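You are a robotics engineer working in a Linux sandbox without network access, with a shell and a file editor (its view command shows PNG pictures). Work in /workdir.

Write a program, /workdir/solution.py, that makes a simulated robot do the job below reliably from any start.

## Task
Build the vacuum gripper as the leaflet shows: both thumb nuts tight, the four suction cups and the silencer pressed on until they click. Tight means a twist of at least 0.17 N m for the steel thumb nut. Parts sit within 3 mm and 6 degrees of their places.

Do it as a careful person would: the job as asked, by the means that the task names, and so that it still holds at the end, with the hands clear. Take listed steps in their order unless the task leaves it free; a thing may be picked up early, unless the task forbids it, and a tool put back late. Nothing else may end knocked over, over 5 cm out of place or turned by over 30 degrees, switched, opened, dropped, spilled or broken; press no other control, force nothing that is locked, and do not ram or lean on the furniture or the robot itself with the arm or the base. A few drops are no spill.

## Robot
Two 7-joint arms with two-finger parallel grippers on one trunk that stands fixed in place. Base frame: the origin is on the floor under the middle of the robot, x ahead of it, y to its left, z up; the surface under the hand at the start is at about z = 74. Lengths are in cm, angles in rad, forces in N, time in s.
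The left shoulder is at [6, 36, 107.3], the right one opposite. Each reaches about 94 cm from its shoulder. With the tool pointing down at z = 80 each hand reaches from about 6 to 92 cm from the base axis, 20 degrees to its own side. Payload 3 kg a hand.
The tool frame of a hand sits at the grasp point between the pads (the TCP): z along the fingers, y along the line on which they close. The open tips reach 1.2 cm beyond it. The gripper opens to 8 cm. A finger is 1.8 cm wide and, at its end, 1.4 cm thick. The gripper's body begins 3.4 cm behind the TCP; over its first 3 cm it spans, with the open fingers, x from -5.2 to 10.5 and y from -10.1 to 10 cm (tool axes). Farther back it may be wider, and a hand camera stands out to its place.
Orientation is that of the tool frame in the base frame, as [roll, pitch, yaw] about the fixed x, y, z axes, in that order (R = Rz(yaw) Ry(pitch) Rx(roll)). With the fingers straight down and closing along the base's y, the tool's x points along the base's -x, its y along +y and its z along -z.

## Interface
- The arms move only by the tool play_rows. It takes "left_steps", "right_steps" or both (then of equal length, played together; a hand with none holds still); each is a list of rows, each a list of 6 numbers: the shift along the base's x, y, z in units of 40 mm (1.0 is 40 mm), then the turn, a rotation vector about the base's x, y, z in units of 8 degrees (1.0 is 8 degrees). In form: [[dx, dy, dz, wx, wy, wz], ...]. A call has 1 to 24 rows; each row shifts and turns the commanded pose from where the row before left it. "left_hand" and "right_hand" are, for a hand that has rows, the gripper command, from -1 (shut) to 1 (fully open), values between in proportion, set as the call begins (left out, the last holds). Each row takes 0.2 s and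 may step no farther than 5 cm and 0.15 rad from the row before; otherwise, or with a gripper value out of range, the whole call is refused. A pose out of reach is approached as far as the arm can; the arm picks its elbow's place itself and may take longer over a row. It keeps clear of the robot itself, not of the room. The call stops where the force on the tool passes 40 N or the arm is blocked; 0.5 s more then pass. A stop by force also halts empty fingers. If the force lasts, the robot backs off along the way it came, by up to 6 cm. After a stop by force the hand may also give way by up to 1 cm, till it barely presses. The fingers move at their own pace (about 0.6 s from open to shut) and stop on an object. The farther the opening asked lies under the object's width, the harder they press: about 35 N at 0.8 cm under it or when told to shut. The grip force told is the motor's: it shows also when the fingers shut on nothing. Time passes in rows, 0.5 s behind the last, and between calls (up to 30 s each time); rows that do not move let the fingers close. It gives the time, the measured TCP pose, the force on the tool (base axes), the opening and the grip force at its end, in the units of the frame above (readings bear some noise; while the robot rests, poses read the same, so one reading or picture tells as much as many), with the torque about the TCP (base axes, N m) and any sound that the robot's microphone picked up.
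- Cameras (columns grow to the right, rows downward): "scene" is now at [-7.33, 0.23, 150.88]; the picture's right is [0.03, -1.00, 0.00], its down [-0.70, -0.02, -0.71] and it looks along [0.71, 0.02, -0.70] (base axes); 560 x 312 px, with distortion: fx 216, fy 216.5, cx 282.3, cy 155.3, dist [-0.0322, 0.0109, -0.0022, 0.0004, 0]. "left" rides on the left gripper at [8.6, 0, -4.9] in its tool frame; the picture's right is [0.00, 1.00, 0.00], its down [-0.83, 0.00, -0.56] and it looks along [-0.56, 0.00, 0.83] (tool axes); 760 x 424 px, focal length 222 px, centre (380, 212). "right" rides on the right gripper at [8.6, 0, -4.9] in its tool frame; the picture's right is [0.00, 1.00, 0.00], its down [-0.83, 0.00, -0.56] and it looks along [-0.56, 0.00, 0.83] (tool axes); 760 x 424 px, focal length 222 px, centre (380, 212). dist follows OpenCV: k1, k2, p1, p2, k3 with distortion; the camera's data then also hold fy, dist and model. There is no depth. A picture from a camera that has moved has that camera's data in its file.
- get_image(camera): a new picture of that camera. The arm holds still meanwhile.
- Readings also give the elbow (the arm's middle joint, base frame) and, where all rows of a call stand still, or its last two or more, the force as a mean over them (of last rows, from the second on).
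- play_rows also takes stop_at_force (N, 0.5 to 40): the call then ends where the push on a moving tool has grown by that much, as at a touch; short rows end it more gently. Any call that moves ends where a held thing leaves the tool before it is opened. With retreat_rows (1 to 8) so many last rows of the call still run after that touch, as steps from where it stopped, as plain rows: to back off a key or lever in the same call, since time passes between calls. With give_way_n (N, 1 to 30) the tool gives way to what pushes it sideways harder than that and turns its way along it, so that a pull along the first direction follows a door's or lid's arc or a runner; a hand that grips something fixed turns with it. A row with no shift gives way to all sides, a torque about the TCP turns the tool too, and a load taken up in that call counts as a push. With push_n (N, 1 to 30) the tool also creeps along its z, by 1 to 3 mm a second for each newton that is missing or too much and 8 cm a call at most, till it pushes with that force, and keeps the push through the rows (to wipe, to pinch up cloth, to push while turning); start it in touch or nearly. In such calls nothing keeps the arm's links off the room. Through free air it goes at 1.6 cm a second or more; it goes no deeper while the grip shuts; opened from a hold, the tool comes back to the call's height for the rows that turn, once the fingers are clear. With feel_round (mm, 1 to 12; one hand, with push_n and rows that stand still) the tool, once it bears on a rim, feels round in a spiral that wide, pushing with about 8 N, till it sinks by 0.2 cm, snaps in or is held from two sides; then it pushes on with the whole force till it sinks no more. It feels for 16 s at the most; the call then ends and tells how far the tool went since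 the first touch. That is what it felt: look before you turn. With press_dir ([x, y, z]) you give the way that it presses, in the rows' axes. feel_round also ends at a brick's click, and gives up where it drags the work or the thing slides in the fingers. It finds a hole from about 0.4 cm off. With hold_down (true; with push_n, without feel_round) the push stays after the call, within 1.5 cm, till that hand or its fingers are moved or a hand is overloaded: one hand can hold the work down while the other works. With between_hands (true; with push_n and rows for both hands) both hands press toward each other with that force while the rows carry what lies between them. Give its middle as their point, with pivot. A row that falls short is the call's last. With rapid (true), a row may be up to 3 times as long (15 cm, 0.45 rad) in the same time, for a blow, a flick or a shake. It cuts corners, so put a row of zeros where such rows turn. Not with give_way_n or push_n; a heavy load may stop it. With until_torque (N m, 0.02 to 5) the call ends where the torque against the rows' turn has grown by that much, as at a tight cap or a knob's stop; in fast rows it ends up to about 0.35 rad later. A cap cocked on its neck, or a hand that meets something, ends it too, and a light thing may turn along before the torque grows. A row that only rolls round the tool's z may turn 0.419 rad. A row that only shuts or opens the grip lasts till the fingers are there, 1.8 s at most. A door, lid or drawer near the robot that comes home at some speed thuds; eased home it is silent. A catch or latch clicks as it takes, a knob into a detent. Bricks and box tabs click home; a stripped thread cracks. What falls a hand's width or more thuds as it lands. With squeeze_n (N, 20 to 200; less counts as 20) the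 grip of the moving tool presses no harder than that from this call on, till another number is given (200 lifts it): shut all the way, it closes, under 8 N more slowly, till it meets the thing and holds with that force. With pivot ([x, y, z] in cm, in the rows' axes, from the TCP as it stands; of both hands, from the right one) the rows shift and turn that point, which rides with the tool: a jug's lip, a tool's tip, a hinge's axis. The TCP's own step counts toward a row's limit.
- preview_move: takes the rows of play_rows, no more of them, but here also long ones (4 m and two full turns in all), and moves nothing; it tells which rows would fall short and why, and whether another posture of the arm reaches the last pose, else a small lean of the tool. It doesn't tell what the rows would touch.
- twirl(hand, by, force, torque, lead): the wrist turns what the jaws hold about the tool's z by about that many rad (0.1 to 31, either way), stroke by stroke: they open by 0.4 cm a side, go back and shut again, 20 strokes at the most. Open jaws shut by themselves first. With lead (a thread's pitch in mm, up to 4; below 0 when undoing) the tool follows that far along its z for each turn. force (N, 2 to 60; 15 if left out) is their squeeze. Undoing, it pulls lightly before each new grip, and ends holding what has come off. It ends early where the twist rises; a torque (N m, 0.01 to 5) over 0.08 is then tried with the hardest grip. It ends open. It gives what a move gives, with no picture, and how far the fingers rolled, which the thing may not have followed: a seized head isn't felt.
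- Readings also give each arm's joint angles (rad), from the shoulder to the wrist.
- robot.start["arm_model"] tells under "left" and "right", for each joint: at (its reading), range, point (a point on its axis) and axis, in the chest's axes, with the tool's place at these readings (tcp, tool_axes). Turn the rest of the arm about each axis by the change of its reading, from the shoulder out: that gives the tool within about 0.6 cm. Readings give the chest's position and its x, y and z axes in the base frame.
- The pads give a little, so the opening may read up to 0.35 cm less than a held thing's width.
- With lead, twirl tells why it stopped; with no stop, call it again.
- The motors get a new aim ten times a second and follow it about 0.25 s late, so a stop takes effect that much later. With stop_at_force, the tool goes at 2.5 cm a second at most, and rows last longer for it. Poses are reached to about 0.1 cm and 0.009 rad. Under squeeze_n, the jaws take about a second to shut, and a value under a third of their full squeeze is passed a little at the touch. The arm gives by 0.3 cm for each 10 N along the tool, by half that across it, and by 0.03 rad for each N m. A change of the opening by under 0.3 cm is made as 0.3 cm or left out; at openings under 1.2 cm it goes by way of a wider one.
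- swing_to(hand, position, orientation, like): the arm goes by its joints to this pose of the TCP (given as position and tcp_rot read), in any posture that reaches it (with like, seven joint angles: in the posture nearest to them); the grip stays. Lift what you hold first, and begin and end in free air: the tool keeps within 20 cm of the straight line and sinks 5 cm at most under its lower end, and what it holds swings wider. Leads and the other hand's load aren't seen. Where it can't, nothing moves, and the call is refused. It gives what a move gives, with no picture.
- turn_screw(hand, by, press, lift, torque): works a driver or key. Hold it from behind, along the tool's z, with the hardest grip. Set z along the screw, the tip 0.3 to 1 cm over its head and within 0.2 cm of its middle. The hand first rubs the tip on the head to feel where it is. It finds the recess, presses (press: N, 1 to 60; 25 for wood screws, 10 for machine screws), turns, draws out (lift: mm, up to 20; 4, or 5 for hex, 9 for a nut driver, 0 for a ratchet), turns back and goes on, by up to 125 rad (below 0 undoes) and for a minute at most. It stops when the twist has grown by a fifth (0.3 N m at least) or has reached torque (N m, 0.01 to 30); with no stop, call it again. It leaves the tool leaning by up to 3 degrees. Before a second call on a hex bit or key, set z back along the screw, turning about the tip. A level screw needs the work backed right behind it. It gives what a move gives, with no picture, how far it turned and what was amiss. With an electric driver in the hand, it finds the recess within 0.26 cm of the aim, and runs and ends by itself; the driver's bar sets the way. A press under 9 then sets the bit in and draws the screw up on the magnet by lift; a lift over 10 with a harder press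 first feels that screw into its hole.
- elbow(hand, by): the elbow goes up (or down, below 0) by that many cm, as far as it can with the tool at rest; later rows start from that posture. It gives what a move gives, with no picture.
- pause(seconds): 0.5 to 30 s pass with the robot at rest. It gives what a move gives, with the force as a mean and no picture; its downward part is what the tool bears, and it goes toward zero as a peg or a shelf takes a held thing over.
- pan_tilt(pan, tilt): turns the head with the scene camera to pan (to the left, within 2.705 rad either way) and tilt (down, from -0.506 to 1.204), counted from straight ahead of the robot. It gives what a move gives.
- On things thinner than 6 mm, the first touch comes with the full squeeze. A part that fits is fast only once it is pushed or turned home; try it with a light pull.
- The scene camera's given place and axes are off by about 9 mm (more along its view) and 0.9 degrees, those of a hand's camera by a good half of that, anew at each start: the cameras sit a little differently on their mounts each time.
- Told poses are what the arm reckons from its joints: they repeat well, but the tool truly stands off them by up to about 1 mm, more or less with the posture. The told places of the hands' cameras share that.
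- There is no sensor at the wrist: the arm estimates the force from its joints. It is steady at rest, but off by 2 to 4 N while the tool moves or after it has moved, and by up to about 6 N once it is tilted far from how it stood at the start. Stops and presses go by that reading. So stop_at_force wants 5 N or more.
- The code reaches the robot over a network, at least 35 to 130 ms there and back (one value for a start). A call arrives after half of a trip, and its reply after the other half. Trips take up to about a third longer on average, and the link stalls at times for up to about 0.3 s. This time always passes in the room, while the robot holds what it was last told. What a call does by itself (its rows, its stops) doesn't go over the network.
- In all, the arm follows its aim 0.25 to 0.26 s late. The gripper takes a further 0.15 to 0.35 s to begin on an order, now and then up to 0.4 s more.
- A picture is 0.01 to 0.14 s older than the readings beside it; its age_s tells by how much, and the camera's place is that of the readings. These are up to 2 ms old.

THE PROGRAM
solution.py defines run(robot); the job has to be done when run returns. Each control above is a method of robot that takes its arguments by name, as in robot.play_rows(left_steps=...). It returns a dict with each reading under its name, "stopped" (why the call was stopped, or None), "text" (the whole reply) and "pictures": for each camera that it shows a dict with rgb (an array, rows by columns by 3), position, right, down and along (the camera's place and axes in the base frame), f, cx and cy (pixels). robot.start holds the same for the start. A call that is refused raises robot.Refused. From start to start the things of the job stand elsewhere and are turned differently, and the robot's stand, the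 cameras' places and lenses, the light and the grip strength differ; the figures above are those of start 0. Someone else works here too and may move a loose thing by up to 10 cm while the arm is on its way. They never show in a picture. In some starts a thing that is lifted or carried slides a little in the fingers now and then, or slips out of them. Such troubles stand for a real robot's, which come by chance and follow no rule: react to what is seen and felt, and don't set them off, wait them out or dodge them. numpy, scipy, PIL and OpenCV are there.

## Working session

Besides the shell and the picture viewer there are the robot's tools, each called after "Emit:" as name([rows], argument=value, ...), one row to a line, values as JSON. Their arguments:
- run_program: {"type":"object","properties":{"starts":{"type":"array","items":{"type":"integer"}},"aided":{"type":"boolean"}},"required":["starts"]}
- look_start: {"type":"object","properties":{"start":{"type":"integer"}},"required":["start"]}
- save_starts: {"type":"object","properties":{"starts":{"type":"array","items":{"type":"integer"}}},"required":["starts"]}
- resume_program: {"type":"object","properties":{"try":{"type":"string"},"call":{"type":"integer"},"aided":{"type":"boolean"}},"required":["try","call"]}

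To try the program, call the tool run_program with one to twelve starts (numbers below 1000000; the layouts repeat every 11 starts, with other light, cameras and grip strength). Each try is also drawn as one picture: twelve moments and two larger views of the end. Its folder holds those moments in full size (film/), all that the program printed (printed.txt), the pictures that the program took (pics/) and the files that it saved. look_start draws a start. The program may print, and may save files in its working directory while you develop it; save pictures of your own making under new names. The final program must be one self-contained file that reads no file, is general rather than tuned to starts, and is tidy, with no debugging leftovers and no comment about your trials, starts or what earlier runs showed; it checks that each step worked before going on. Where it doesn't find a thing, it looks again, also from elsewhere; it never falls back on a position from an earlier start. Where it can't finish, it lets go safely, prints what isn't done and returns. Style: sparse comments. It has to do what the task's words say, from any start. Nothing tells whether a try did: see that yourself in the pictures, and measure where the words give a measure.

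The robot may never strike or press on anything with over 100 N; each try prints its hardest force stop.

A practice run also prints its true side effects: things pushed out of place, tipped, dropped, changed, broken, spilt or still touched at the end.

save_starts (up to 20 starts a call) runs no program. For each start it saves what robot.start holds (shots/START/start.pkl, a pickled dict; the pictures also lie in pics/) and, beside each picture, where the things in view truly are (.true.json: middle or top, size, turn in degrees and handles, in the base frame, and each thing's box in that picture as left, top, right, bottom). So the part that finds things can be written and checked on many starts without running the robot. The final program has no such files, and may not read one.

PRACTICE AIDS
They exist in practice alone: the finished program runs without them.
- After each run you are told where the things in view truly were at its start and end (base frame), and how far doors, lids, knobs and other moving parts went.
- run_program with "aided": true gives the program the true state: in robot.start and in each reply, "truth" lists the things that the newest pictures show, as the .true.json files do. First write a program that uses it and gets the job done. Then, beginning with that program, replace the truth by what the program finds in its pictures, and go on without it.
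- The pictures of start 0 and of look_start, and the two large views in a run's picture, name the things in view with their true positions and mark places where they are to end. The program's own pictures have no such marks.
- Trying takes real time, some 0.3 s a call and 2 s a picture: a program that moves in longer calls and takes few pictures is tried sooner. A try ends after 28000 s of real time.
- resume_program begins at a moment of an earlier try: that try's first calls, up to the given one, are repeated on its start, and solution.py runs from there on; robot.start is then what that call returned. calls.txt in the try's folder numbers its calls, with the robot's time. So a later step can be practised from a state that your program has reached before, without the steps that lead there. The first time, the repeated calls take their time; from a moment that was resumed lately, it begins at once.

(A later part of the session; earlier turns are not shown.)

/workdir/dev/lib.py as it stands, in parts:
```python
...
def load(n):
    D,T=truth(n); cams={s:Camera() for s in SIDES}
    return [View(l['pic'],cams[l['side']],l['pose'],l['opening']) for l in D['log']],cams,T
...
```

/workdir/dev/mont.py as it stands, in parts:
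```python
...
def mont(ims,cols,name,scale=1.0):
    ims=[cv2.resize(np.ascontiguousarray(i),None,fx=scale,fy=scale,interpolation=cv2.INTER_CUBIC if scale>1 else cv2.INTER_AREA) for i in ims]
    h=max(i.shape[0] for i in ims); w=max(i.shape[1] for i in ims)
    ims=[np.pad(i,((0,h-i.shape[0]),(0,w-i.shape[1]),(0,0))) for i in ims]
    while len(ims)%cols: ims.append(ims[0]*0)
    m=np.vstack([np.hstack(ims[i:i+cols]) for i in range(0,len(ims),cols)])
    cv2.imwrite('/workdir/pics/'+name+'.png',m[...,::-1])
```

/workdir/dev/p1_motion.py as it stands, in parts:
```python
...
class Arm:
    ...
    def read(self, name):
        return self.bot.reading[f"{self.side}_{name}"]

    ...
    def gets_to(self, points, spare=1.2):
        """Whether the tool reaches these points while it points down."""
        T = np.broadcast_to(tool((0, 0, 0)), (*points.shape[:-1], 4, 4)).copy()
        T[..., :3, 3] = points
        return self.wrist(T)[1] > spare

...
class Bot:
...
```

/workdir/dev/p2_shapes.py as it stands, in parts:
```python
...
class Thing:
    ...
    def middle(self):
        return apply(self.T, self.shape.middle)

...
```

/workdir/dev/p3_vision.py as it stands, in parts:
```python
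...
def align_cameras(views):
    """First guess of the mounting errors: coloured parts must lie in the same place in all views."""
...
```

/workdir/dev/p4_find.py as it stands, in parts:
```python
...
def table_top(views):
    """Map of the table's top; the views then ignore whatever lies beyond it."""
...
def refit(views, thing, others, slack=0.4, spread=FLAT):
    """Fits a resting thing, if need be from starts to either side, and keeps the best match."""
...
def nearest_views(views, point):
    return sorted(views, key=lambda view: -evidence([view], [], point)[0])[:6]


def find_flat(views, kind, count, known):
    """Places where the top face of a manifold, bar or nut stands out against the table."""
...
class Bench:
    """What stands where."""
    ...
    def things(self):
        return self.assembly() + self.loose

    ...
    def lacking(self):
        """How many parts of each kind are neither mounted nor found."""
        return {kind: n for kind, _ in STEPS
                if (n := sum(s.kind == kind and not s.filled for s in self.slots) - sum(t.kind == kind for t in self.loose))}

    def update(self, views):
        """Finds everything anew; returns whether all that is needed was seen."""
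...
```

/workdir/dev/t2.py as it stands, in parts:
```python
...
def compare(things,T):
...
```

```bash
cd /workdir/dev; cat p3_vision.py
```

```text
# ---------------------------------------------------------------- pictures

CONTRAST = {"stem": (-0.65, 0.35, 0.55), "cup": (-0.7, 0.5, 0.2), "silencer": (-0.6, 1.4, -0.8), "bar": (0, 1, 0)}
MOUNT_SPREAD = np.array([0.35, 0.35, 0.6] + [0.008] * 3)
FLAT = (0.5, 0.5, 0, 0, 0, 0.2)
LOOSE = (0.4, 0.4, 0.3, 0.15, 0.15, 0.2)


class Camera:
    """What is learnt about a hand camera: its mounting error and the table's colour in it."""

    def __init__(self):
        self.error, self.table = np.zeros(6), None


class View:
    def __init__(self, picture, camera, hand, opening):
        self.camera, self.hand, self.fingers = camera, hand, hand_boxes(opening)[:6]
        self.told = pose(np.column_stack([picture[k] for k in ("right", "down", "along")]), picture["position"])
        self.f, self.centre = picture["f"], np.array([picture["cx"], picture["cy"]]) - 0.5
        self.image = cv2.GaussianBlur(picture["rgb"].astype(np.float32), (0, 0), 0.5)
        self.masks = self.classify()

    @property
    def T(self):
        return self.told @ pose(rot(self.camera.error[3:]), self.camera.error[:3])

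    def project(self, points):
        c = apply(inv(self.T), points)
        return self.f * c[..., :2] / np.maximum(c[..., 2:], 0.5) + self.centre, c

    def back_project(self, pixels, z):
        T = self.T
        rays = np.c_[(pixels - self.centre) / self.f, np.ones(len(pixels))] @ T[:3, :3].T
        return T[:3, 3] + rays * ((z - T[2, 3]) / np.minimum(rays[:, 2], -1e-3))[:, None]

    def sample(self, image, pixels):
        """Values at the nearest pixels; 0 outside the picture."""
        x, y = (np.clip(pixels[..., k] + 0.5, 0, image.shape[1 - k] - 1).astype(int) for k in (0, 1))
        return image[y, x] * self.usable[y, x]

    def classify(self):
        usable = np.zeros(self.image.shape[:2], np.uint8)
        usable[3:-3, 3:-3] = 1
        for box in self.fingers:
            corners = grid(*zip(box[:3] - [0.3, 0.3, 1.5], box[3:] + [0.6, 0.3, 0.3])).reshape(-1, 3)
            cv2.fillConvexPoly(usable, cv2.convexHull(self.project(apply(self.hand, corners))[0].astype(np.int32)), 0)
        usable[-12:] = 0
        self.usable = usable > 0
        log = np.log(cv2.GaussianBlur(self.image, (0, 0), 0.6) + 6)
        log[..., [0, 2]] -= log[..., 1:2]
        if self.camera.table is None:
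            pixels = self.project(grid(np.arange(58, 92), np.arange(-40, 40), [TABLE]).reshape(-1, 3))[0]
            self.camera.table = np.median(log[tuple(pixels[self.sample(usable, pixels) > 0].astype(int).T[::-1])], 0)
        red, light, blue = np.moveaxis(log - self.camera.table, -1, 0)
        other = (red + blue > 0.17) | (abs(red - blue) > 0.17) | (light < -1.2)
        striped = cv2.dilate(((blue - red > 0.2) & (blue > 0.25)).astype(np.uint8), np.ones((13, 13))) > 0
        return {"any": other, "cup": red > 0.5, "stem": (blue < -0.2) & (red < 0.5) & (red - blue > 0.3) & (light < 0.05),
                "silencer": striped & (blue > 0.1), "bar": other & (light < -0.3) & (abs(red - blue) < 0.2)}

    def outline(self, thing, others):
        """The visible edge samples of a thing: points, pixels, outward normals, weights, crease flags."""
        R, eye, rows = thing.T[:3, :3], self.T[:3, 3], thing.shape.edges
        points = apply(thing.T, rows[:, :3])
        sight = unit(eye - points)
        front1, front2 = (((rows[:, k:k + 3] @ R.T) * sight).sum(1) > 0 for k in (6, 9))
        crease = rows[:, 12] > 0
        pixels, c = self.project(points)
        size = self.image.shape[1::-1]
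        seen = np.where(crease, front1, front1 != front2) & (c[:, 2] > 3) & \
            ((pixels > 8) & (pixels < np.array(size) - 14)).all(1)
        rows, points, sight, pixels, crease = rows[seen], points[seen], sight[seen], pixels[seen], crease[seen]
        out = unit(rows[:, 6:9] + rows[:, 9:12]) @ R.T
        ray = points[:, None] + sight[:, None] * np.arange(0.3, 12, 0.3)[:, None]
        seen = box_distance(self.fingers, apply(inv(self.hand), ray)).min(1, initial=9) > 0.2
        for other in others:
            if other is not thing and np.linalg.norm(other.middle - thing.middle) < 8 + other.shape.radius + thing.shape.radius:
                seen &= other.distance(ray).min(1, initial=9) > 0.08
        if len(thing.shape.profile):
            side = unit(out - sight * (out * sight).sum(1, keepdims=True))
            ray = (points + 0.07 * side)[:, None] + sight[:, None] * np.arange(-4, 4, 0.15)[:, None]
            seen &= crease | (thing.distance(ray).min(1, initial=9) > 0)
        step = self.project(points + rows[:, 3:6] @ R.T)[0] - pixels
        normal = unit(step[:, ::-1] * [1, -1])
        across = np.cross(rows[:, 3:6] @ R.T, sight)
        across *= np.sign((across * out).sum(1))[:, None]
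        normal *= np.where(((self.project(points + 0.05 * unit(across))[0] - pixels) * normal).sum(1) < 0, -1, 1)[:, None]
        weight = np.minimum(np.linalg.norm(step, axis=1) / 4, 1)
        return [a[seen] for a in (points, pixels, normal, weight, crease)]

    def edge_offsets(self, kind, pixels, normals, crease, reach):
        """How far along the normals the picture's edges lie, and how clear they are."""
        t = np.arange(-reach - 1, reach + 1.01, 0.25)
        at = (pixels[:, None] + t[:, None] * normals[:, None]).astype(np.float32)
        profile = cv2.remap(self.image, at[..., 0], at[..., 1], cv2.INTER_CUBIC)
        slope, t = (profile[:, 6:] - profile[:, :-6]) * np.exp(4.8 - self.camera.table[1]), t[3:-3]
        strength = np.linalg.norm(slope, axis=2)
        if kind in CONTRAST:
            strength = np.where(crease[:, None], strength, np.maximum(slope @ CONTRAST[kind], 0))
        n, j = np.arange(len(pixels)), (strength * np.exp(-0.5 * (t / reach) ** 2)).argmax(1)
        for _ in range(3):
            j = np.clip(j, 1, len(t) - 2)
            j = j + (strength[n, j + 1] > strength[n, j]) - 1 * (strength[n, j - 1] > strength[n, j])
        inside = (j > 0) & (j < len(t) - 1)
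        j = np.clip(j, 1, len(t) - 2)
        a, b, c = (strength[n, j + d] for d in (-1, 0, 1))
        offset = t[j] + 0.25 * np.clip(0.5 * (a - c) / np.minimum(a - 2 * b + c, -1e-3), -1, 1)
        return offset, inside * np.clip((b - 3) / 10, 0, 1)


def fit(views, spreads, others=(), reaches=(5, 4, 3, 2, 2), calibrate=False, axes=np.eye(3)):
    """Moves things till their outlines lie on the pictures' edges; spreads gives each one's freedom."""
    things = list(spreads)
    cameras = list({id(v.camera): v.camera for v in views}.values()) if calibrate else []
    everything = things + [t for t in others if t not in spreads]
    size = 6 * (len(things) + len(cameras))
    blocks = [slice(k, k + 6) for k in range(0, size, 6)]
    moved = np.concatenate([np.zeros(6 * len(things))] + [camera.error for camera in cameras])
    prior = np.diag(np.maximum(np.concatenate([*spreads.values()] + [MOUNT_SPREAD] * len(cameras)), 1e-5) ** -2.0)
    for reach in reaches:
        H, g = prior.copy(), prior @ moved
        for k, thing in enumerate(things):
            good = total = 0.0
            for view in views:
                T = view.T
                if np.linalg.norm(thing.middle - T[:3, 3]) > (36 if calibrate else 60):
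                    continue
                points, pixels, normals, weight, crease = view.outline(thing, everything)
                if len(points) < 6:
                    continue
                offset, clear = view.edge_offsets(thing.kind, pixels, normals, crease, reach)
                good, total = good + (weight * clear) @ (abs(offset) < 1.1), total + weight.sum()
                c = view.project(points)[1]
                pull = np.c_[normals, -(normals * c[:, :2]).sum(1) / c[:, 2]] * view.f / c[:, 2:]
                world = pull @ T[:3, :3].T
                J, index = np.c_[world @ axes, np.cross(points - thing.middle, world) @ axes], np.r_[blocks[k]]
                if calibrate:
                    J = np.c_[J, -pull, -np.cross(c, pull)]
                    index = np.r_[index, blocks[len(things) + cameras.index(view.camera)]]
                w = weight * clear / (1 + (2.5 * offset / reach) ** 2) ** 2
                w *= min(1.0, 60 / max(w.sum(), 1))
                H[np.ix_(index, index)] += (J.T * w) @ J
                g[index] -= (J.T * w) @ offset
            thing.support = good / (total + 3)
        step = np.linalg.solve(H, -g)
        moved += step
        for thing, block in zip(things, blocks):
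            thing.T = shifted(turned(thing.T, axes @ step[block][3:], thing.middle), axes @ step[block][:3])
        for camera, block in zip(cameras, blocks[len(things):]):
            camera.error += step[block]


def align_cameras(views):
    """First guess of the mounting errors: coloured parts must lie in the same place in all views."""
    cameras = list({id(v.camera): v.camera for v in views}.values())
    blobs = []
    for view in views:
        found = []
        for label, (kind, height) in enumerate((("cup", 1.25), ("stem", 1.6), ("silencer", 0.75))):
            _, _, stats, centres = cv2.connectedComponentsWithStats(view.masks[kind].astype(np.uint8))
            for (x, y, w, h, area), pixel in zip(stats[1:], centres[1:]):
                p = view.back_project(pixel[None], TABLE + height)[0]
                far = np.linalg.norm(p - view.T[:3, 3])
                window = np.s_[max(y - 4, 0):y + h + 4, max(x - 4, 0):x + w + 4]
                alone = view.usable[window].all() and view.masks["any"][window].mean() < 0.75
                if alone and far < 42 and 1.0 < area * (far / view.f) ** 2 < 30:
                    found.append((*pixel, TABLE + height, label))
        blobs.append(np.array(found).reshape(-1, 4))
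    label = np.concatenate([b[:, 3] for b in blobs])
    source = np.concatenate([np.full(len(b), k) for k, b in enumerate(blobs)])

    def places(x):
        for camera, error in zip(cameras, x.reshape(-1, 6)):
            camera.error = error * MOUNT_SPREAD
        return np.vstack([v.back_project(b[:, :2], b[:, 2])[:, :2] for v, b in zip(views, blobs)])

    x = np.zeros(6 * len(cameras))
    for spread in (1.0, 0.6, 0.3):
        p = places(x)
        near = np.linalg.norm(p[:, None] - p, axis=2) < 2.5 * spread
        i, j = np.nonzero(near & (label[:, None] == label) & (source[:, None] < source))
        x = least_squares(lambda x: np.r_[np.subtract(*places(x)[[i, j]]).ravel() * 2 / spread, x], x,
                          loss="cauchy", max_nfev=15).x
    places(x)


def evidence(views, kinds, points):
    """For each kind, the share of the views in which the points look like it, and how well they are seen."""
    total, sums = 1e-9, [0.0] * len(kinds)
    for view in views:
        pixels, c = view.project(points)
        w = view.sample(view.usable, pixels) * (c[..., 2] > 3) * (20 / np.maximum(np.linalg.norm(c, axis=-1), 20)) ** 2
        total = total + w
        sums = [s + w * view.sample(view.masks[kind], pixels) for s, kind in zip(sums, kinds)]
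    return [np.where(total > 0.15, s / total, np.nan).astype(np.float32) for s in sums] + [total]
```

```bash
cd /workdir/dev; cat p4_find.py lib.py t2.py truth.py mont.py
```

```text
# ---------------------------------------------------------------- finding things

CELL = 0.4
CELLS = grid(np.arange(48, 108, CELL), np.arange(-68, 68, CELL), [TABLE])[:, :, 0]
STEPS = [("stem", [pose(p=(x, y, 1.0)) for x, y in SOCKETS]), ("bar", [pose(p=(x, y, DECK)) for x, y in STUDS]),
         ("nut", [pose(p=(x, y, DECK + 1)) for x, y in STUDS]), ("cup", [pose(p=(x, y, 4.4)) for x, y in SOCKETS]),
         ("silencer", [pose(p=(*PORT, DECK - 1.2))])]


def cell_index(points):
    index = np.rint((points[..., :2] - CELLS[0, 0, :2]) / CELL).astype(int)
    return tuple(np.clip(index[..., k], 0, CELLS.shape[k] - 1) for k in (0, 1))


def distance_map(points):
    free = np.ones(CELLS.shape[:2], bool)
    free[cell_index(points)] = False
    return ndimage.distance_transform_edt(free) * CELL


def table_top(views):
    """Map of the table's top; the views then ignore whatever lies beyond it."""
    labels, _ = ndimage.label(ndimage.binary_opening(evidence(views, ["any"], CELLS)[0] < 0.35, np.ones((5, 5))))
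    bare = labels == np.bincount(labels[labels > 0]).argmax()
    top = cv2.fillConvexPoly(np.zeros(bare.shape, np.uint8), cv2.convexHull(np.argwhere(bare)[:, ::-1]), 1) > 0
    for view in views:
        pixels = grid(*(np.arange(n) for n in view.usable.shape))[..., ::-1].reshape(-1, 2)
        view.usable = view.usable & top[cell_index(view.back_project(pixels, TABLE))].reshape(view.usable.shape)
    return top


def rest_poses(kind):
    """The ways in which a turned part can lie on a level top, with its middle over the origin."""
    shape = SHAPES[kind]
    slant = {"cup": 1.36, "stem": 1.645}.get(kind, np.pi / 2)
    turns = [np.eye(3), rot(X * np.pi)] + [rot(Z * a) @ rot(Y * slant) for a in ROUND]
    rim = np.vstack([r * radial(ROUND) + z * Z for r, z in shape.profile])
    return [pose(R, [*-(R @ shape.middle)[:2], -(rim @ R[2]).min()]) for R in turns]


def settle(thing):
    """Puts a part that is nearly at rest on the table exactly so."""
    lathe = len(thing.shape.profile) > 0
    for rest in rest_poses(thing.kind)[:3] if lathe else [np.eye(4)]:
        heading = thing.T[:3, 2 if lathe else 0]
        T = pose(rot(Z * np.arctan2(heading[1], heading[0])), [*thing.middle[:2], TABLE]) @ rest
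        if T[:3, 2] @ thing.T[:3, 2] > np.cos(0.2) and abs(apply(T, thing.shape.middle)[2] - thing.middle[2]) < 0.4:
            thing.T = T


def refit(views, thing, others, slack=0.4, spread=FLAT):
    """Fits a resting thing, if need be from starts to either side, and keeps the best match."""
    others, tries = [t for t in others if t is not thing], []
    along = unit(thing.T[:3, 0 if thing.upright else 2] * [1, 1, 0] + 1e-3 * X)
    for d in (0 * along, along, -along, np.cross(Z, along), np.cross(along, Z)):
        tries.append(Thing(thing.kind, shifted(thing.T, slack * d)))
        fit(views, {tries[-1]: spread}, others, reaches=(5, 4, 3, 2, 2))
        if tries[-1].support > 0.85:
            break
    best = max(tries, key=lambda t: t.support)
    thing.T, thing.support = best.T, best.support


def nearest_views(views, point):
    return sorted(views, key=lambda view: -evidence([view], [], point)[0])[:6]


def find_flat(views, kind, count, known):
    """Places where the top face of a manifold, bar or nut stands out against the table."""
    shape, height = SHAPES[kind], {"manifold": DECK, "bar": 1.0, "nut": 1.4}[kind]
    kinds = ["any", "bar", "cup", "stem", "silencer"]
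    solid, dark, *colours, _ = (np.nan_to_num(e) for e in evidence(views, kinds, CELLS + height * Z))
    inner = {"manifold": solid ** 2, "bar": solid * (solid + dark) / 2, "nut": solid ** 2 - 2 * sum(colours)}[kind]
    outer = solid ** 2
    if known:
        gap = distance_map(np.vstack([thing.cloud for thing in known]))
        inner, outer = np.where(gap < 0.1, 0, inner), np.where(gap < 0.5, 0.3, outer)
    n = int((np.hypot(*np.maximum(shape.high, -shape.low)[:2]) + 1.2) / CELL)
    patch = grid(*[CELL * np.arange(-n, n + 1)] * 2, [0.5])[:, :, 0]
    best, heading = np.full(solid.shape, -1.0), np.zeros(solid.shape)
    for angle in np.arange(0, {"manifold": 2 * np.pi, "bar": np.pi, "nut": 0.01}[kind], np.radians(5)):
        d = shape.distance(patch @ rot(Z * angle))
        face, ring = d < -0.15, (d > 0.2) & (d < 0.8)
        score = cv2.filter2D(inner.astype(np.float32), -1, face / face.sum()) - \
            cv2.filter2D(outer.astype(np.float32), -1, ring / ring.sum())
        heading[score > best] = angle
        best = np.maximum(best, score)
    found = []
    while len(found) < count + 3 and best.max() > 0.3 and sum(t.support > 0.8 for t in found) < count:
        k = np.unravel_index(best.argmax(), best.shape)
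        thing = Thing(kind, pose(rot(Z * heading[k]), CELLS[k]))
        thing.score = best[k]
        best[thing.distance(CELLS + 0.5 * Z) < (4.0 if kind == "manifold" else 1.0)] = -1
        refit(nearest_views(views, thing.middle), thing, known + found, 0.5)
        found.append(thing)
    return best_of(found, count)


def identify(views, kind, spot, known):
    """The pose that best explains a coloured part near a spot: on the table or else on top of something."""
    shape, spacing, low = SHAPES[kind], 0.2, spot - [4.6, 4.6, 0.8]
    block = np.nan_to_num(evidence(views, [kind], low + grid(*(spacing * np.arange(n) for n in (47, 47, 40))))[0])
    core, shell = shape.layer(-9, -0.12, 0.3), shape.layer(0.15, 0.5, 0.4)
    tried = []
    for level in (0.0, 1.8, 0.9):
        places = spot + grid(*[np.arange(-1.6, 1.7, spacing)] * 2, [level]).reshape(-1, 3)
        options = []
        for T in rest_poses(kind):
            inside, around = (block[tuple(np.rint((places[:, None] + apply(T, p) - low) / spacing).astype(int).T)].mean(0)
                              for p in (core, shell))
            score = inside - 0.5 * around
            options.append(Thing(kind, shifted(T, places[score.argmax()])))
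            options[-1].score = score.max() - 0.15 * (level > 0)
        lying = np.argmax([t.score for t in options[2:]])
        for k in [0, 1] + [2 + (lying + d) % len(ROUND) for d in (0, 16, 2, 18, -2, 14, 8, 24)]:
            if options[k].score > max(t.score for t in options) - 0.25:
                fit(views, {options[k]: LOOSE if level else FLAT}, known, reaches=(5, 4, 3, 2))
                tried.append(options[k])
                if options[k].support > 0.82:
                    return options[k]
        best = max(tried, key=lambda t: t.support + t.score)
        refit(views, best, known)
        if best.support > 0.72:
            break
    return best


def find_coloured(views, kind, count, known):
    """Stems, cups or silencers, each with the way it lies."""
    cells, found = np.stack([CELLS + h * Z for h in (0.8, 1.7, 2.6)]), []
    heat = ndimage.uniform_filter(np.nan_to_num(evidence(views, [kind], cells)[0]), (1, 2, 2))
    heat -= 0.8 * ndimage.uniform_filter(heat, (1, 15, 15))
    for thing in known:
        if thing.kind == kind:
            heat[thing.distance(cells) < 1.2] = 0
    for _ in range(count + 6):
        if heat.max() < 0.35 or sum(t.support > 0.72 for t in found) >= count:
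            break
        spot = cells[np.unravel_index(heat.argmax(), heat.shape)] * [1, 1, 0] + TABLE * Z
        thing = identify(nearest_views(views, spot + Z), kind, spot, known + found)
        heat[(thing.distance(cells) < 0.9) | (np.linalg.norm((cells - spot)[..., :2], axis=-1) < 1.1)] = 0
        if thing.support > 0.45 and all(np.linalg.norm(t.middle - thing.middle) > 1.0 for t in found):
            settle(thing)
            found.append(thing)
    return best_of(found, count)


def best_of(things, count):
    return sorted([t for t in things if t.support > 0.45], key=lambda t: -t.support - t.score)[:count]


class Slot:
    """A place on the manifold, and the part that sits there."""

    def __init__(self, kind, place):
        self.kind, self.place = kind, place
        self.filled = self.fast = False


class Bench:
    """What stands where."""

    def __init__(self):
        self.slots = [Slot(kind, place) for kind, places in STEPS for place in places]
        self.manifold, self.loose = None, []
        self.fixed = self.top = None
        self.calibrated = False

    def part_in(self, slot):
        return Thing(slot.kind, self.manifold.T @ slot.place)

    def assembly(self, complete=False):
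        return [self.manifold] + [self.part_in(slot) for slot in self.slots if slot.filled or complete]

    def things(self):
        return self.assembly() + self.loose

    def obstacles(self, *without):
        return np.vstack([self.fixed] + [t.cloud for t in self.things() if t not in without])

    def lacking(self):
        """How many parts of each kind are neither mounted nor found."""
        return {kind: n for kind, _ in STEPS
                if (n := sum(s.kind == kind and not s.filled for s in self.slots) - sum(t.kind == kind for t in self.loose))}

    def update(self, views):
        """Finds everything anew; returns whether all that is needed was seen."""
        if not self.calibrated:
            align_cameras(views)
        self.top = table_top(views)
        self.manifold, self.loose = next(iter(find_flat(views, "manifold", 1, [])), None), []
        if self.manifold is None:
            return False
        for kind in ("cup", "stem", "bar", "nut", "silencer"):
            if not self.calibrated:
                fit(views, {t: FLAT for t in self.things()}, reaches=(5, 3, 2, 2), calibrate=True)
            if kind in self.lacking():
                finder = find_flat if kind in ("bar", "nut") else find_coloured
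                self.loose += finder(views, kind, self.lacking()[kind], self.things())
        for thing in [self.manifold] + self.loose:
            refit(nearest_views(views, thing.middle), thing, self.things())
        self.calibrated = True
        self.map_fixed(views)
        return not self.lacking()

    def map_fixed(self, views):
        """Points on the holders and on the leaflet, which leans back from its foot."""
        solid = (evidence(views, ["any"], CELLS + 0.4 * Z)[0] > 0.85) & ndimage.binary_erosion(self.top, iterations=3)
        solid &= distance_map(np.vstack([t.cloud for t in self.things()])) > 0.7
        labels, n = ndimage.label(ndimage.binary_opening(solid, np.ones((4, 4))))
        clouds = [np.zeros((0, 3))]
        for k in range(1, n + 1):
            area = ndimage.binary_fill_holes(labels == k)
            tall = np.ptp(CELLS[area], axis=0).max() > 20 or CELLS[area][:, 0].max() > 100
            if tall:
                depth = np.maximum.accumulate(area, axis=0).cumsum(0) * CELL
                area, height = depth > 0, 2 * depth
            else:
                height = np.full(area.shape, 1.8)
            rim = area & ~ndimage.binary_erosion(area, border_value=1)
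            area[1::2] = area[:, 1::2] = False
            clouds += [CELLS[m] + f * height[m, None] * Z for m, f in ((area, 1), (rim, 1), (rim, 0.6), (rim, 0.2))]
        self.fixed = np.vstack(clouds)
import glob,time,pickle,sys
for f in sorted(glob.glob('/workdir/dev/p[1-6]_*.py')): exec(compile(''.join('\n' if '#dbg' in l else l for l in open(f)),f,'exec'))
from truth import truth
from mont import mont
np.set_printoptions(precision=2,suppress=True,linewidth=200)
def load(n):
    D,T=truth(n); cams={s:Camera() for s in SIDES}
    return [View(l['pic'],cams[l['side']],l['pose'],l['opening']) for l in D['log']],cams,T
def crop(view,thing,others=(),size=300,pad=8,reach=2):
    pts,q,nrm,w,cr=view.outline(thing,others)
    if len(q)<6: return np.zeros((9,9,3),'u1')
    off,cl=view.edge_offsets(thing.kind,q,nrm,cr,reach)
    lo=np.maximum(q.min(0)-pad,0).astype(int); hi=(q.max(0)+pad).astype(int); k=size/max(hi-lo)
    im=cv2.resize((255*(np.clip(view.image[lo[1]:hi[1],lo[0]:hi[0]],0,255)/255)**.75).astype('u1'),None,fx=k,fy=k,interpolation=cv2.INTER_CUBIC)
    for p,n,o,c in zip(q,nrm,off,cl):
        cv2.circle(im,tuple(((p-lo+.5)*k).astype(int)),1,(255,0,255),-1)
        if c>.2: cv2.line(im,tuple(((p-lo+.5)*k).astype(int)),tuple(((p+n*o-lo+.5)*k).astype(int)),(0,255,255),1)
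    return im
from lib import *
NAMES={'manifold':'manifold','stem':'cup stem','bar':'bar','nut':'nut','cup':'suction','silencer':'cartridge'}
def compare(things,T):
    out=[]
    for kind in NAMES:
        tr=[t for t in T if NAMES[kind] in t['name']]; mine=[t for t in things if t.kind==kind]
        s=f'{kind[:3]}' +(f' MISSING' if len(mine)<len(tr) else '')
        for t in mine:
            m=t.middle; b=min(tr,key=lambda b:np.linalg.norm(b['centre'][:2]-m[:2])); d=m-b['centre']
            tilt=np.degrees(np.arccos(np.clip(t.T[2,2],-1,1)))
            yaw=np.degrees(np.arctan2(t.T[1,0],t.T[0,0]))-b['yaw'] if kind in('bar','manifold') else np.degrees(np.arctan2(t.T[1,2],t.T[0,2]))-b['yaw']+90 if kind=='silencer' else 0
            yaw=(yaw+90)%180-90 if kind=='bar' else (yaw+180)%360-180
            s+=f" {t.support:.2f}"+(f"(d{d})" if np.linalg.norm(d)>.27 else '')+(f"(t{tilt:.0f}/{b['tilt']})" if abs(tilt-b['tilt'])>1.5 else '')+(f"(y{yaw:.1f})" if abs(yaw)>1.2 else '')
        out.append(s)
    return ' | '.join(out)
if __name__=='__main__':
  for n in map(int,sys.argv[1:]):
    views,cams,T=load(n); t0=time.time(); align_cameras(views); e0=[c.error.copy() for c in cams.values()]; b=Bench(); ok=b.update(views); print('   coarse-final',[(e-c.error)*[1,1,1,100,100,100] for e,c in zip(e0,cams.values())])
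    print(n,ok,round(time.time()-t0),compare(b.things(),T),len(b.fixed))
    pickle.dump(([c.error for c in cams.values()],[(t.kind,t.T) for t in b.things()]),open(f'fit{n}.pkl','wb'))
    pickle.dump((b.top,b.fixed),open(f'map{n}.pkl','wb'))
import json,glob,pickle,numpy as np
def truth(n):
    seen={}
    D=pickle.load(open(f'/workdir/runs/012_start{n}/log.pkl','rb'))
    for f in glob.glob(f'/workdir/shots/{n}/pics/*.true.json'):
        for t in json.load(open(f))['things']: seen[(t['name'],tuple(t['centre']))]=t
    return D,list(seen.values())
import cv2,numpy as np,pickle
def mont(ims,cols,name,scale=1.0):
    ims=[cv2.resize(np.ascontiguousarray(i),None,fx=scale,fy=scale,interpolation=cv2.INTER_CUBIC if scale>1 else cv2.INTER_AREA) for i in ims]
    h=max(i.shape[0] for i in ims); w=max(i.shape[1] for i in ims)
    ims=[np.pad(i,((0,h-i.shape[0]),(0,w-i.shape[1]),(0,0))) for i in ims]
    while len(ims)%cols: ims.append(ims[0]*0)
    m=np.vstack([np.hstack(ims[i:i+cols]) for i in range(0,len(ims),cols)])
    cv2.imwrite('/workdir/pics/'+name+'.png',m[...,::-1])
```

```bash
cd /workdir/dev; export OMP_NUM_THREADS=1; cat > d1.py <<'E'
from t2 import *
for n in map(int,sys.argv[1:]):
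    views,cams,T=load(n); old=pickle.load(open(f'fit{n}.pkl','rb'))[0]
    t0=time.time(); align_cameras(views); print(n,'align',round(time.time()-t0,1),[(c.error-o)*[1,1,1,100,100,100] for c,o in zip(cams.values(),old)], [o*[1,1,1,100,100,100] for o in old])
    top=table_top(views); print('top',round(time.time()-t0,1))
    ob=best_of
    def best_of(things,count):
        print([(t.kind,t.middle.round(1).tolist(),round(t.support,2),round(float(t.score),2)) for t in things]); return ob(things,count)
    import lib; lib.best_of=best_of
    m=find_flat(views,'manifold',1,[]); print(round(time.time()-t0,1),[t['centre'] for t in T if 'manifold' in t['name']])
    lib.best_of=best_of=ob
E
python d1.py 1 3 & python d1.py 4 5; wait
```

```text
4 align 0.5 [array([-0.  ,  0.38, -0.24,  0.83, -0.22,  0.79]), array([-0.11, -0.16,  0.26, -0.02,  0.26,  0.29])] [array([ 0.03,  0.25,  0.6 ,  0.05,  0.68, -1.17]), array([-0.3 ,  0.12,  0.38, -0.04, -0.26,  0.23])]
top 1.1
[('manifold', [61.6, -4.3, 76.2], np.float64(0.74), 0.96), ('manifold', [78.2, -28.0, 76.2], np.float64(0.18), 0.6), ('manifold', [81.5, 7.3, 76.2], np.float64(0.21), 0.57), ('manifold', [96.2, 13.0, 76.2], np.float64(0.3), 0.45)]
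12.0 [[61.5, -4.2, 76.2]]
5 align 0.5 [array([ 0.32, -0.04,  0.12, -0.34, -0.89, -1.37]), array([ 0.07, -0.14,  0.18, -0.14, -0.21, -0.09])] [array([ 0.12,  0.32,  0.43, -0.05, -0.49,  0.34]), array([-0.03,  0.38,  0.35, -0.12,  0.55,  0.68])]
top 0.9
[('manifold', [79.2, -20.8, 76.2], np.float64(0.8), 0.97), ('manifold', [77.7, -37.0, 76.2], np.float64(0.27), 0.6), ('manifold', [81.0, 3.4, 76.2], np.float64(0.22), 0.56), ('manifold', [109.0, -33.7, 76.2], np.float64(0.3), 0.44)]
10.5 [[79.2, -20.9, 76.2]]
1 align 0.6 [array([-0.05,  0.38, -0.  ,  0.97,  0.07,  0.86]), array([-0.34, -0.25,  0.28,  0.18,  1.22,  0.92])] [array([ 0.08, -0.21,  0.36, -0.06,  0.4 ,  0.82]), array([ 0.26,  0.14,  0.35, -0.55, -0.64,  0.79])]
top 1.2
[('manifold', [80.3, 6.3, 76.2], np.float64(0.69), 0.94), ('manifold', [80.8, 30.7, 76.2], np.float64(0.2), 0.61), ('manifold', [81.4, -8.9, 76.2], np.float64(0.24), 0.6), ('manifold', [99.2, 2.5, 76.2], np.float64(0.39), 0.41)]
13.6 [[80.4, 6.4, 76.2]]
3 align 0.6 [array([-0.12,  0.08,  0.41,  0.22,  0.44,  0.11]), array([ 0.02, -0.2 ,  0.15, -0.45, -0.15,  0.06])] [array([ 0.29, -0.24,  0.29,  0.5 ,  0.62,  1.17]), array([ 0.2 ,  0.06,  0.53,  0.57, -0.28, -0.23])]
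top 1.0
[('manifold', [73.0, 0.3, 76.2], np.float64(0.45), 0.93), ('manifold', [78.2, -27.0, 76.2], np.float64(0.16), 0.6), ('manifold', [81.3, 12.4, 76.2], np.float64(0.25), 0.55), ('manifold', [98.2, 9.3, 76.2], np.float64(0.38), 0.42)]
13.1 [[73.0, 0.2, 76.2]]
```

```bash
cd /workdir/dev; export OMP_NUM_THREADS=1; cat > d2.py <<'E'
from t2 import *
import lib
for n in map(int,sys.argv[1:]):
    views,cams,T=load(n); t0=time.time()
    oi=lib.identify
    def ident(views,kind,spot,known):
        t=oi(views,kind,spot,known); print('  ',kind,spot[:2].round(1),t.middle.round(1),round(float(t.T[2,2]),2),round(t.support,2),round(float(t.score),2),round(time.time()-t0,1)); return t
    lib.identify=ident
    b=Bench(); b.update(views); print(n,compare(b.things(),T))
    print([(t['centre'],t['tilt']) for t in T if 'suction' in t['name']])
    lib.identify=oi
E
python d2.py 1
```

```text
   cup [ 65.2 -18. ] [ 64.7 -18.7  75. ] 0.21 0.23 0.71 18.5
   cup [60.8 -5.2] [60.5 -5.3 75.1] 1.0 0.44 0.68 23.8
   cup [67.2 16.8] [67.5 16.3 75.1] 1.0 0.96 0.74 24.1
   cup [65.6  3.2] [65.9  2.9 75. ] 0.21 0.39 0.75 30.8
   cup [107.6  12.8] [108.8  12.1  75.7] 0.27 0.38 0.51 33.2
   cup [105.6  13.6] [107.3  13.   76.6] 0.25 0.37 0.42 36.1
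   cup [ 64. -18.] [ 64.7 -18.7  75. ] 0.21 0.23 0.71 40.9
   cup [106.4  38.4] [105.6  37.8  76.6] 0.19 0.42 0.34 42.8
   cup [98.8  2. ] [98.9  2.3 76.8] 0.18 0.15 0.34 46.9
   cup [100.8   7.2] [101.4   6.9  75. ] 0.21 0.19 0.34 52.0
   stem [74.  21.2] [73.5 20.8 76.2] 1.0 0.91 0.69 52.9
   stem [65.2 12.4] [64.8 12.2 76.2] 1.0 0.91 0.73 53.2
   stem [62.8 17.2] [62.5 17.  76.2] 1.0 0.85 0.67 53.4
   stem [87.2 39.6] [87.  39.6 76.2] 1.0 0.86 0.74 53.6
   silencer [86.8 22. ] [87.  21.  74.8] -0.0 0.9 0.8 61.3
1 man 0.95 | ste 0.87 0.86 0.91 0.87 | bar 0.98 0.98 | nut 0.98 0.92 | cup MISSING 0.96 | sil 0.90
[([67.5, 16.3, 75.1], 0), ([64.7, -18.1, 75.1], 0), ([65.8, 3.1, 75.1], 0), ([60.5, -5.2, 75.1], 0)]
```

```bash
cd /workdir/dev; export OMP_NUM_THREADS=1; python - <<'E'
s=open('p4_find.py').read()
s=s.replace('''    while len(found) < count + 3 and best.max() > 0.3 and sum(t.support > 0.8 for t in found) < count:''','''    while len(found) < count + 3 and best.max() > 0.3 and sum(t.support + t.score > 1.35 for t in found) < count:''')
s=s.replace('''    return sorted([t for t in things if t.support > 0.45], key=lambda t: -t.support - t.score)[:count]''','''    return sorted([t for t in things if t.support + t.score > 1.0], key=lambda t: -t.support - t.score)[:count]''')
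s=s.replace('''        for kind in ("cup", "stem", "bar", "nut", "silencer"):
            if not self.calibrated:
                fit(views, {t: FLAT for t in self.things()}, reaches=(5, 3, 2, 2), calibrate=True)
            if kind in self.lacking():
                finder = find_flat if kind in ("bar", "nut") else find_coloured
                self.loose += finder(views, kind, self.lacking()[kind], self.things())
        for thing in [self.manifold] + self.loose:
            refit(nearest_views(views, thing.middle), thing, self.things())
        self.calibrated = True
''','''        for least in (0.7, 0.5):
            for kind in ("bar", "stem", "nut", "cup", "silencer"):
                if kind in self.lacking():
                    finder = find_flat if kind in ("bar", "nut") else find_coloured
                    self.loose += finder(views, kind, self.lacking()[kind], self.things())
                    if not self.calibrated:
                        fit(views, {t: FLAT for t in self.things()}, reaches=(6, 5, 3, 2, 2), calibrate=True)
            for thing in [self.manifold] + self.loose:
                refit(nearest_views(views, thing.middle), thing, self.things())
            self.loose = [t for t in self.loose if t.support > least]
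            if not self.lacking():
                break
        self.calibrated = True
''')
s=s.replace("    for _ in range(count + 6):\n","    for _ in range(count + 3):\n")
open('p4_find.py','w').write(s)
E
(python t2.py 0 1 2 3 4 5 > o1.txt 2>&1 &  python t2.py 6 7 8 9 10 > o2.txt 2>&1; wait); cat o1.txt o2.txt
```

```text
   coarse-final [array([ 0.23, -0.25,  0.  , -0.77, -0.85,  0.21]), array([ 0.07, -0.4 ,  0.25, -0.79, -0.22, -0.13])]
0 True 26 man 0.96 | ste 0.95 0.96 0.93 0.88 | bar 0.97 0.93 | nut 0.98 0.91 | cup 0.95 0.93 0.93 0.89 | sil 0.92 1931
   coarse-final [array([-0.04,  0.4 , -0.02,  1.03,  0.05,  0.8 ]), array([-0.32, -0.21,  0.28,  0.25,  1.17,  1.09])]
1 True 24 man 0.95 | ste 0.88 0.86 0.91 0.87 | bar 0.98 0.98 | nut 0.98 0.92 | cup 0.95 0.95 0.96 0.90 | sil 0.90 2560
   coarse-final [array([ 0.09,  0.22, -0.06,  0.33, -0.23,  0.2 ]), array([ 0.09, -0.07, -0.08, -0.36, -0.33, -0.1 ])]
2 True 32 man 0.91 | ste 0.93 0.87 0.91 0.91 | bar 0.95 0.87 | nut 0.91 0.81 | cup 0.97 0.96 0.91 0.93 | sil 0.86 1989
   coarse-final [array([-0.12,  0.09,  0.41,  0.22,  0.44,  0.11]), array([ 0.02, -0.21,  0.16, -0.46, -0.13,  0.07])]
3 True 34 man 0.96 | ste 0.95 0.93 0.93 0.91 | bar 0.98 0.96 | nut 0.98 0.78 | cup 0.94 0.92 0.93 0.94 | sil 0.86 2122
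   coarse-final [array([-0.01,  0.4 , -0.23,  0.91, -0.2 ,  0.79]), array([-0.11, -0.17,  0.26, -0.05,  0.27,  0.33])]
4 True 26 man 0.89 | ste 0.93 0.94 0.89 0.95 | bar 0.92 0.96 | nut 0.98 0.92 | cup 0.94 0.94 0.94 0.94 | sil 0.90 2339
   coarse-final [array([ 0.32, -0.03,  0.12, -0.3 , -0.88, -1.31]), array([ 0.06, -0.12,  0.18, -0.07, -0.21, -0.1 ])]
5 True 33 man 0.97 | ste 0.96 0.89 0.94 0.88 | bar 0.98 0.97 | nut 0.95 0.95 | cup 0.97 0.96 0.95 0.93 | sil 0.85 2025
   coarse-final [array([-0.01,  0.17,  0.18,  0.63, -0.02,  0.07]), array([-0.15, -0.17,  0.21, -0.99,  0.66,  0.51])]
6 True 41 man 0.95 | ste 0.94 0.95 0.91 0.81 | bar 0.98 0.86 | nut 0.91 0.97 | cup 0.95 0.96 0.95 0.93 | sil 0.94 1909
   coarse-final [array([-0.17,  0.09, -0.08, -0.04,  0.16,  0.37]), array([ 0.05,  0.08, -0.26, -0.04, -0.14, -0.16])]
7 True 57 man 0.91 | ste 0.90 0.93 0.87 0.92 | bar 0.97 0.91 | nut 0.94 0.84 | cup 0.96 0.95 0.91 0.84 | sil 0.85 2701
   coarse-final [array([-0.08,  0.44, -0.07,  1.09,  0.19,  0.67]), array([ 0.1 ,  0.59,  0.2 ,  2.73, -0.15,  0.67])]
8 True 31 man 0.91 | ste 0.94 0.92 0.93 0.86 | bar 0.93 0.97 | nut 0.97 0.98 | cup 0.91 0.94 0.95 0.90 | sil 0.80(y-1.3) 2458
   coarse-final [array([ 0.09, -0.21,  0.42, -0.7 , -0.16,  0.05]), array([-0.01,  0.04, -0.09,  0.15,  0.12, -0.3 ])]
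9 True 36 man 0.88 | ste 0.93 0.92 0.89 0.89 | bar 0.98 0.97 | nut 0.98 0.98 | cup 0.97 0.95 0.93 0.91 | sil 0.85(y-2.5) 2380
   coarse-final [array([ 0.1 , -0.07,  0.43,  0.37, -0.21, -0.22]), array([-0.06, -0.23,  0.31, -0.01,  0.15,  0.35])]
10 True 46 man 0.95 | ste 0.90 0.93 0.88 0.91 | bar 0.93 0.93 | nut 0.92 0.90 | cup 0.95 0.91 0.92 0.92 | sil 0.88 2080
```

```bash
cd /workdir; cat solution.py | tail -50; ls runs | tr '\n' ' '; ls shots | tr '\n' ' '; ls runs/012_start3
```

```text
        self.arms = [Arm(self, side) for side in SIDES]
        self.sounds = ""

    def other(self, arm):
        return self.arms[arm is self.arms[0]]

    def note(self, reading):
        self.reading = reading
        self.sounds += " ".join(line for line in reading["text"].split("\n") if line.startswith("heard"))

    def play(self, routes, widths=None, **options):
        """Runs the arms through their poses; returns why it stopped, if it did."""
        n = max(len(r) for r in routes.values())
        for first in range(0, n, 24):
            call, goals, longest = {}, {}, 0.0
            for arm, route in routes.items():
                poses = [arm.aim] + [route[min(k, len(route) - 1)] for k in range(first, min(first + 24, n))]
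                rows = np.array([np.r_[(B[:3, 3] - A[:3, 3]) / 4, np.degrees(rotvec(B[:3, :3] @ A[:3, :3].T)) / 8]
                                 for A, B in zip(poses, poses[1:])])
                longest = max(longest, np.radians(8) * np.linalg.norm(rows[:, 3:], axis=1).max())
                call[f"{arm.side}_steps"], goals[arm] = rows.round(5).tolist(), poses[-1]
                width = (widths or {}).get(arm)
                if first == 0 and width is not None and width != arm.width:
                    call[f"{arm.side}_hand"], arm.width = float(np.clip(width / 4 - 1, -1, 1)), width
            if longest > 0.148:
                call["rapid"] = True
            self.note(self.robot.play_rows(**call, **options))
            stopped = self.reading["stopped"]
            for arm, goal in goals.items():
                now = arm.pose
                astray = np.linalg.norm(now[:3, 3] - goal[:3, 3]) > 0.25 or \
                    np.linalg.norm(rotvec(now[:3, :3] @ goal[:3, :3].T)) > 0.03
                pressing = abs(arm.read("ft_force")[2]) > 6 and not stopped
                arm.aim = now if stopped or (astray and not pressing) else goal
            if stopped:
                return stopped
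        return None
import pickle,time
SURVEY=[((62,17,96),0,0),((66,19,93),0,0.4),((69,24,93),1.5,0),((70,20,92),0,-0.3),((76,19,93),-1.5,0),((76,18,93),-3.0,-0.15)]
def run(robot):
    bot=Bot(robot); log=[]; print(time.time()%10000)
    for p,yaw,pitch in SURVEY:
        goals={a:tool([p[0],p[1]*a.out,p[2]],yaw*a.out,pitch) for a in bot.arms}
        s=bot.play({a:a.route(goals[a]) for a in bot.arms})
        for a in bot.arms:
            pic=robot.get_image(camera=a.side)['pictures'][a.side]
            log.append(dict(side=a.side,pic=pic,pose=a.pose,goal=goals[a],opening=a.read('opening')))
            if s or np.linalg.norm(a.pose-goals[a])>0.2: print(p,s,a.pose[:3,3])
    pickle.dump(dict(log=log,start={k:v for k,v in robot.start.items() if k!='pictures'},truth=bot.reading.get('truth')),open('log.pkl','wb'))
    print(time.time()%10000)
002_start0 003_start0 004_start0 005_start0 006_start0 007_start0 008_start1 008_start2 008_start3 008_start4 009_start0 010_start0 011_start0 012_start0 012_start1 012_start10 012_start2 012_start3 012_start4 012_start5 012_start6 012_start7 012_start8 012_start9 0 1 10 2 3 4 5 6 7 8 9 calls.txt
film
film.png
log.pkl
pics
printed.txt
solution.py
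```

```bash
cd /workdir/dev; export OMP_NUM_THREADS=1; cat > plot.py <<'E'
from lib import *
COL={'manifold':(150,150,150),'stem':(200,170,0),'bar':(40,40,40),'nut':(0,150,200),'cup':(255,100,0),'silencer':(120,0,255)}
K=5.6
def px(p): return (int((62-p[1])*K),int((104-p[0])*K))
def draw(things,fixed,title=''):
    im=np.full((int(54*K),int(124*K),3),255,'u1')
    for p in fixed: cv2.circle(im,px(p),1,(190,230,190),-1)
    for s in (1,-1):
        for r in (79.9,89.4): cv2.circle(im,px((6,36*s)),int(np.sqrt(r*r-(0 if r<80 else 0))*K*(1 if 0 else 1)),(255,200,200),1) if 0 else None
    for t in things:
        for p in t.cloud: cv2.circle(im,px(p),1,COL[t.kind],-1)
        if not t.upright: cv2.putText(im,'L' if t.T[2,2]>-.5 else 'U',px(t.middle+[1.5,-1.5,0]),0,.4,(255,0,0),1)
    cv2.line(im,px((54,62)),px((54,-62)),(0,0,0)); cv2.line(im,px((104,0)),px((50,0)),(220,220,220))
    cv2.putText(im,title,(4,16),0,.55,(0,0,0),1)
    return im
def bench(n):
    b=Bench(); th=[Thing(k,T) for k,T in pickle.load(open(f'/workdir/dev/fit{n}.pkl','rb'))[1]]
    b.manifold,b.loose=th[0],th[1:]; b.top,b.fixed=pickle.load(open(f'/workdir/dev/map{n}.pkl','rb')); return b
def fakebot():
    class R: start=pickle.load(open('/workdir/shots/0/start.pkl','rb'))
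    return Bot(R)
if __name__=='__main__':
    bot=fakebot(); ims=[]
    for n in range(11):
        b=bench(n); im=draw(b.things(),b.fixed,f'L{n}')
        for a in bot.arms:
            ok=a.gets_to(CELLS+2.6*Z); e=ok&~ndimage.binary_erosion(ok,border_value=1)
            for p in CELLS[e]: cv2.circle(im,px(p),0,(255,120,120),-1)
        ims.append(im)
    mont(ims,2,'layouts')
E
python plot.py
```

```text
(no output)
```

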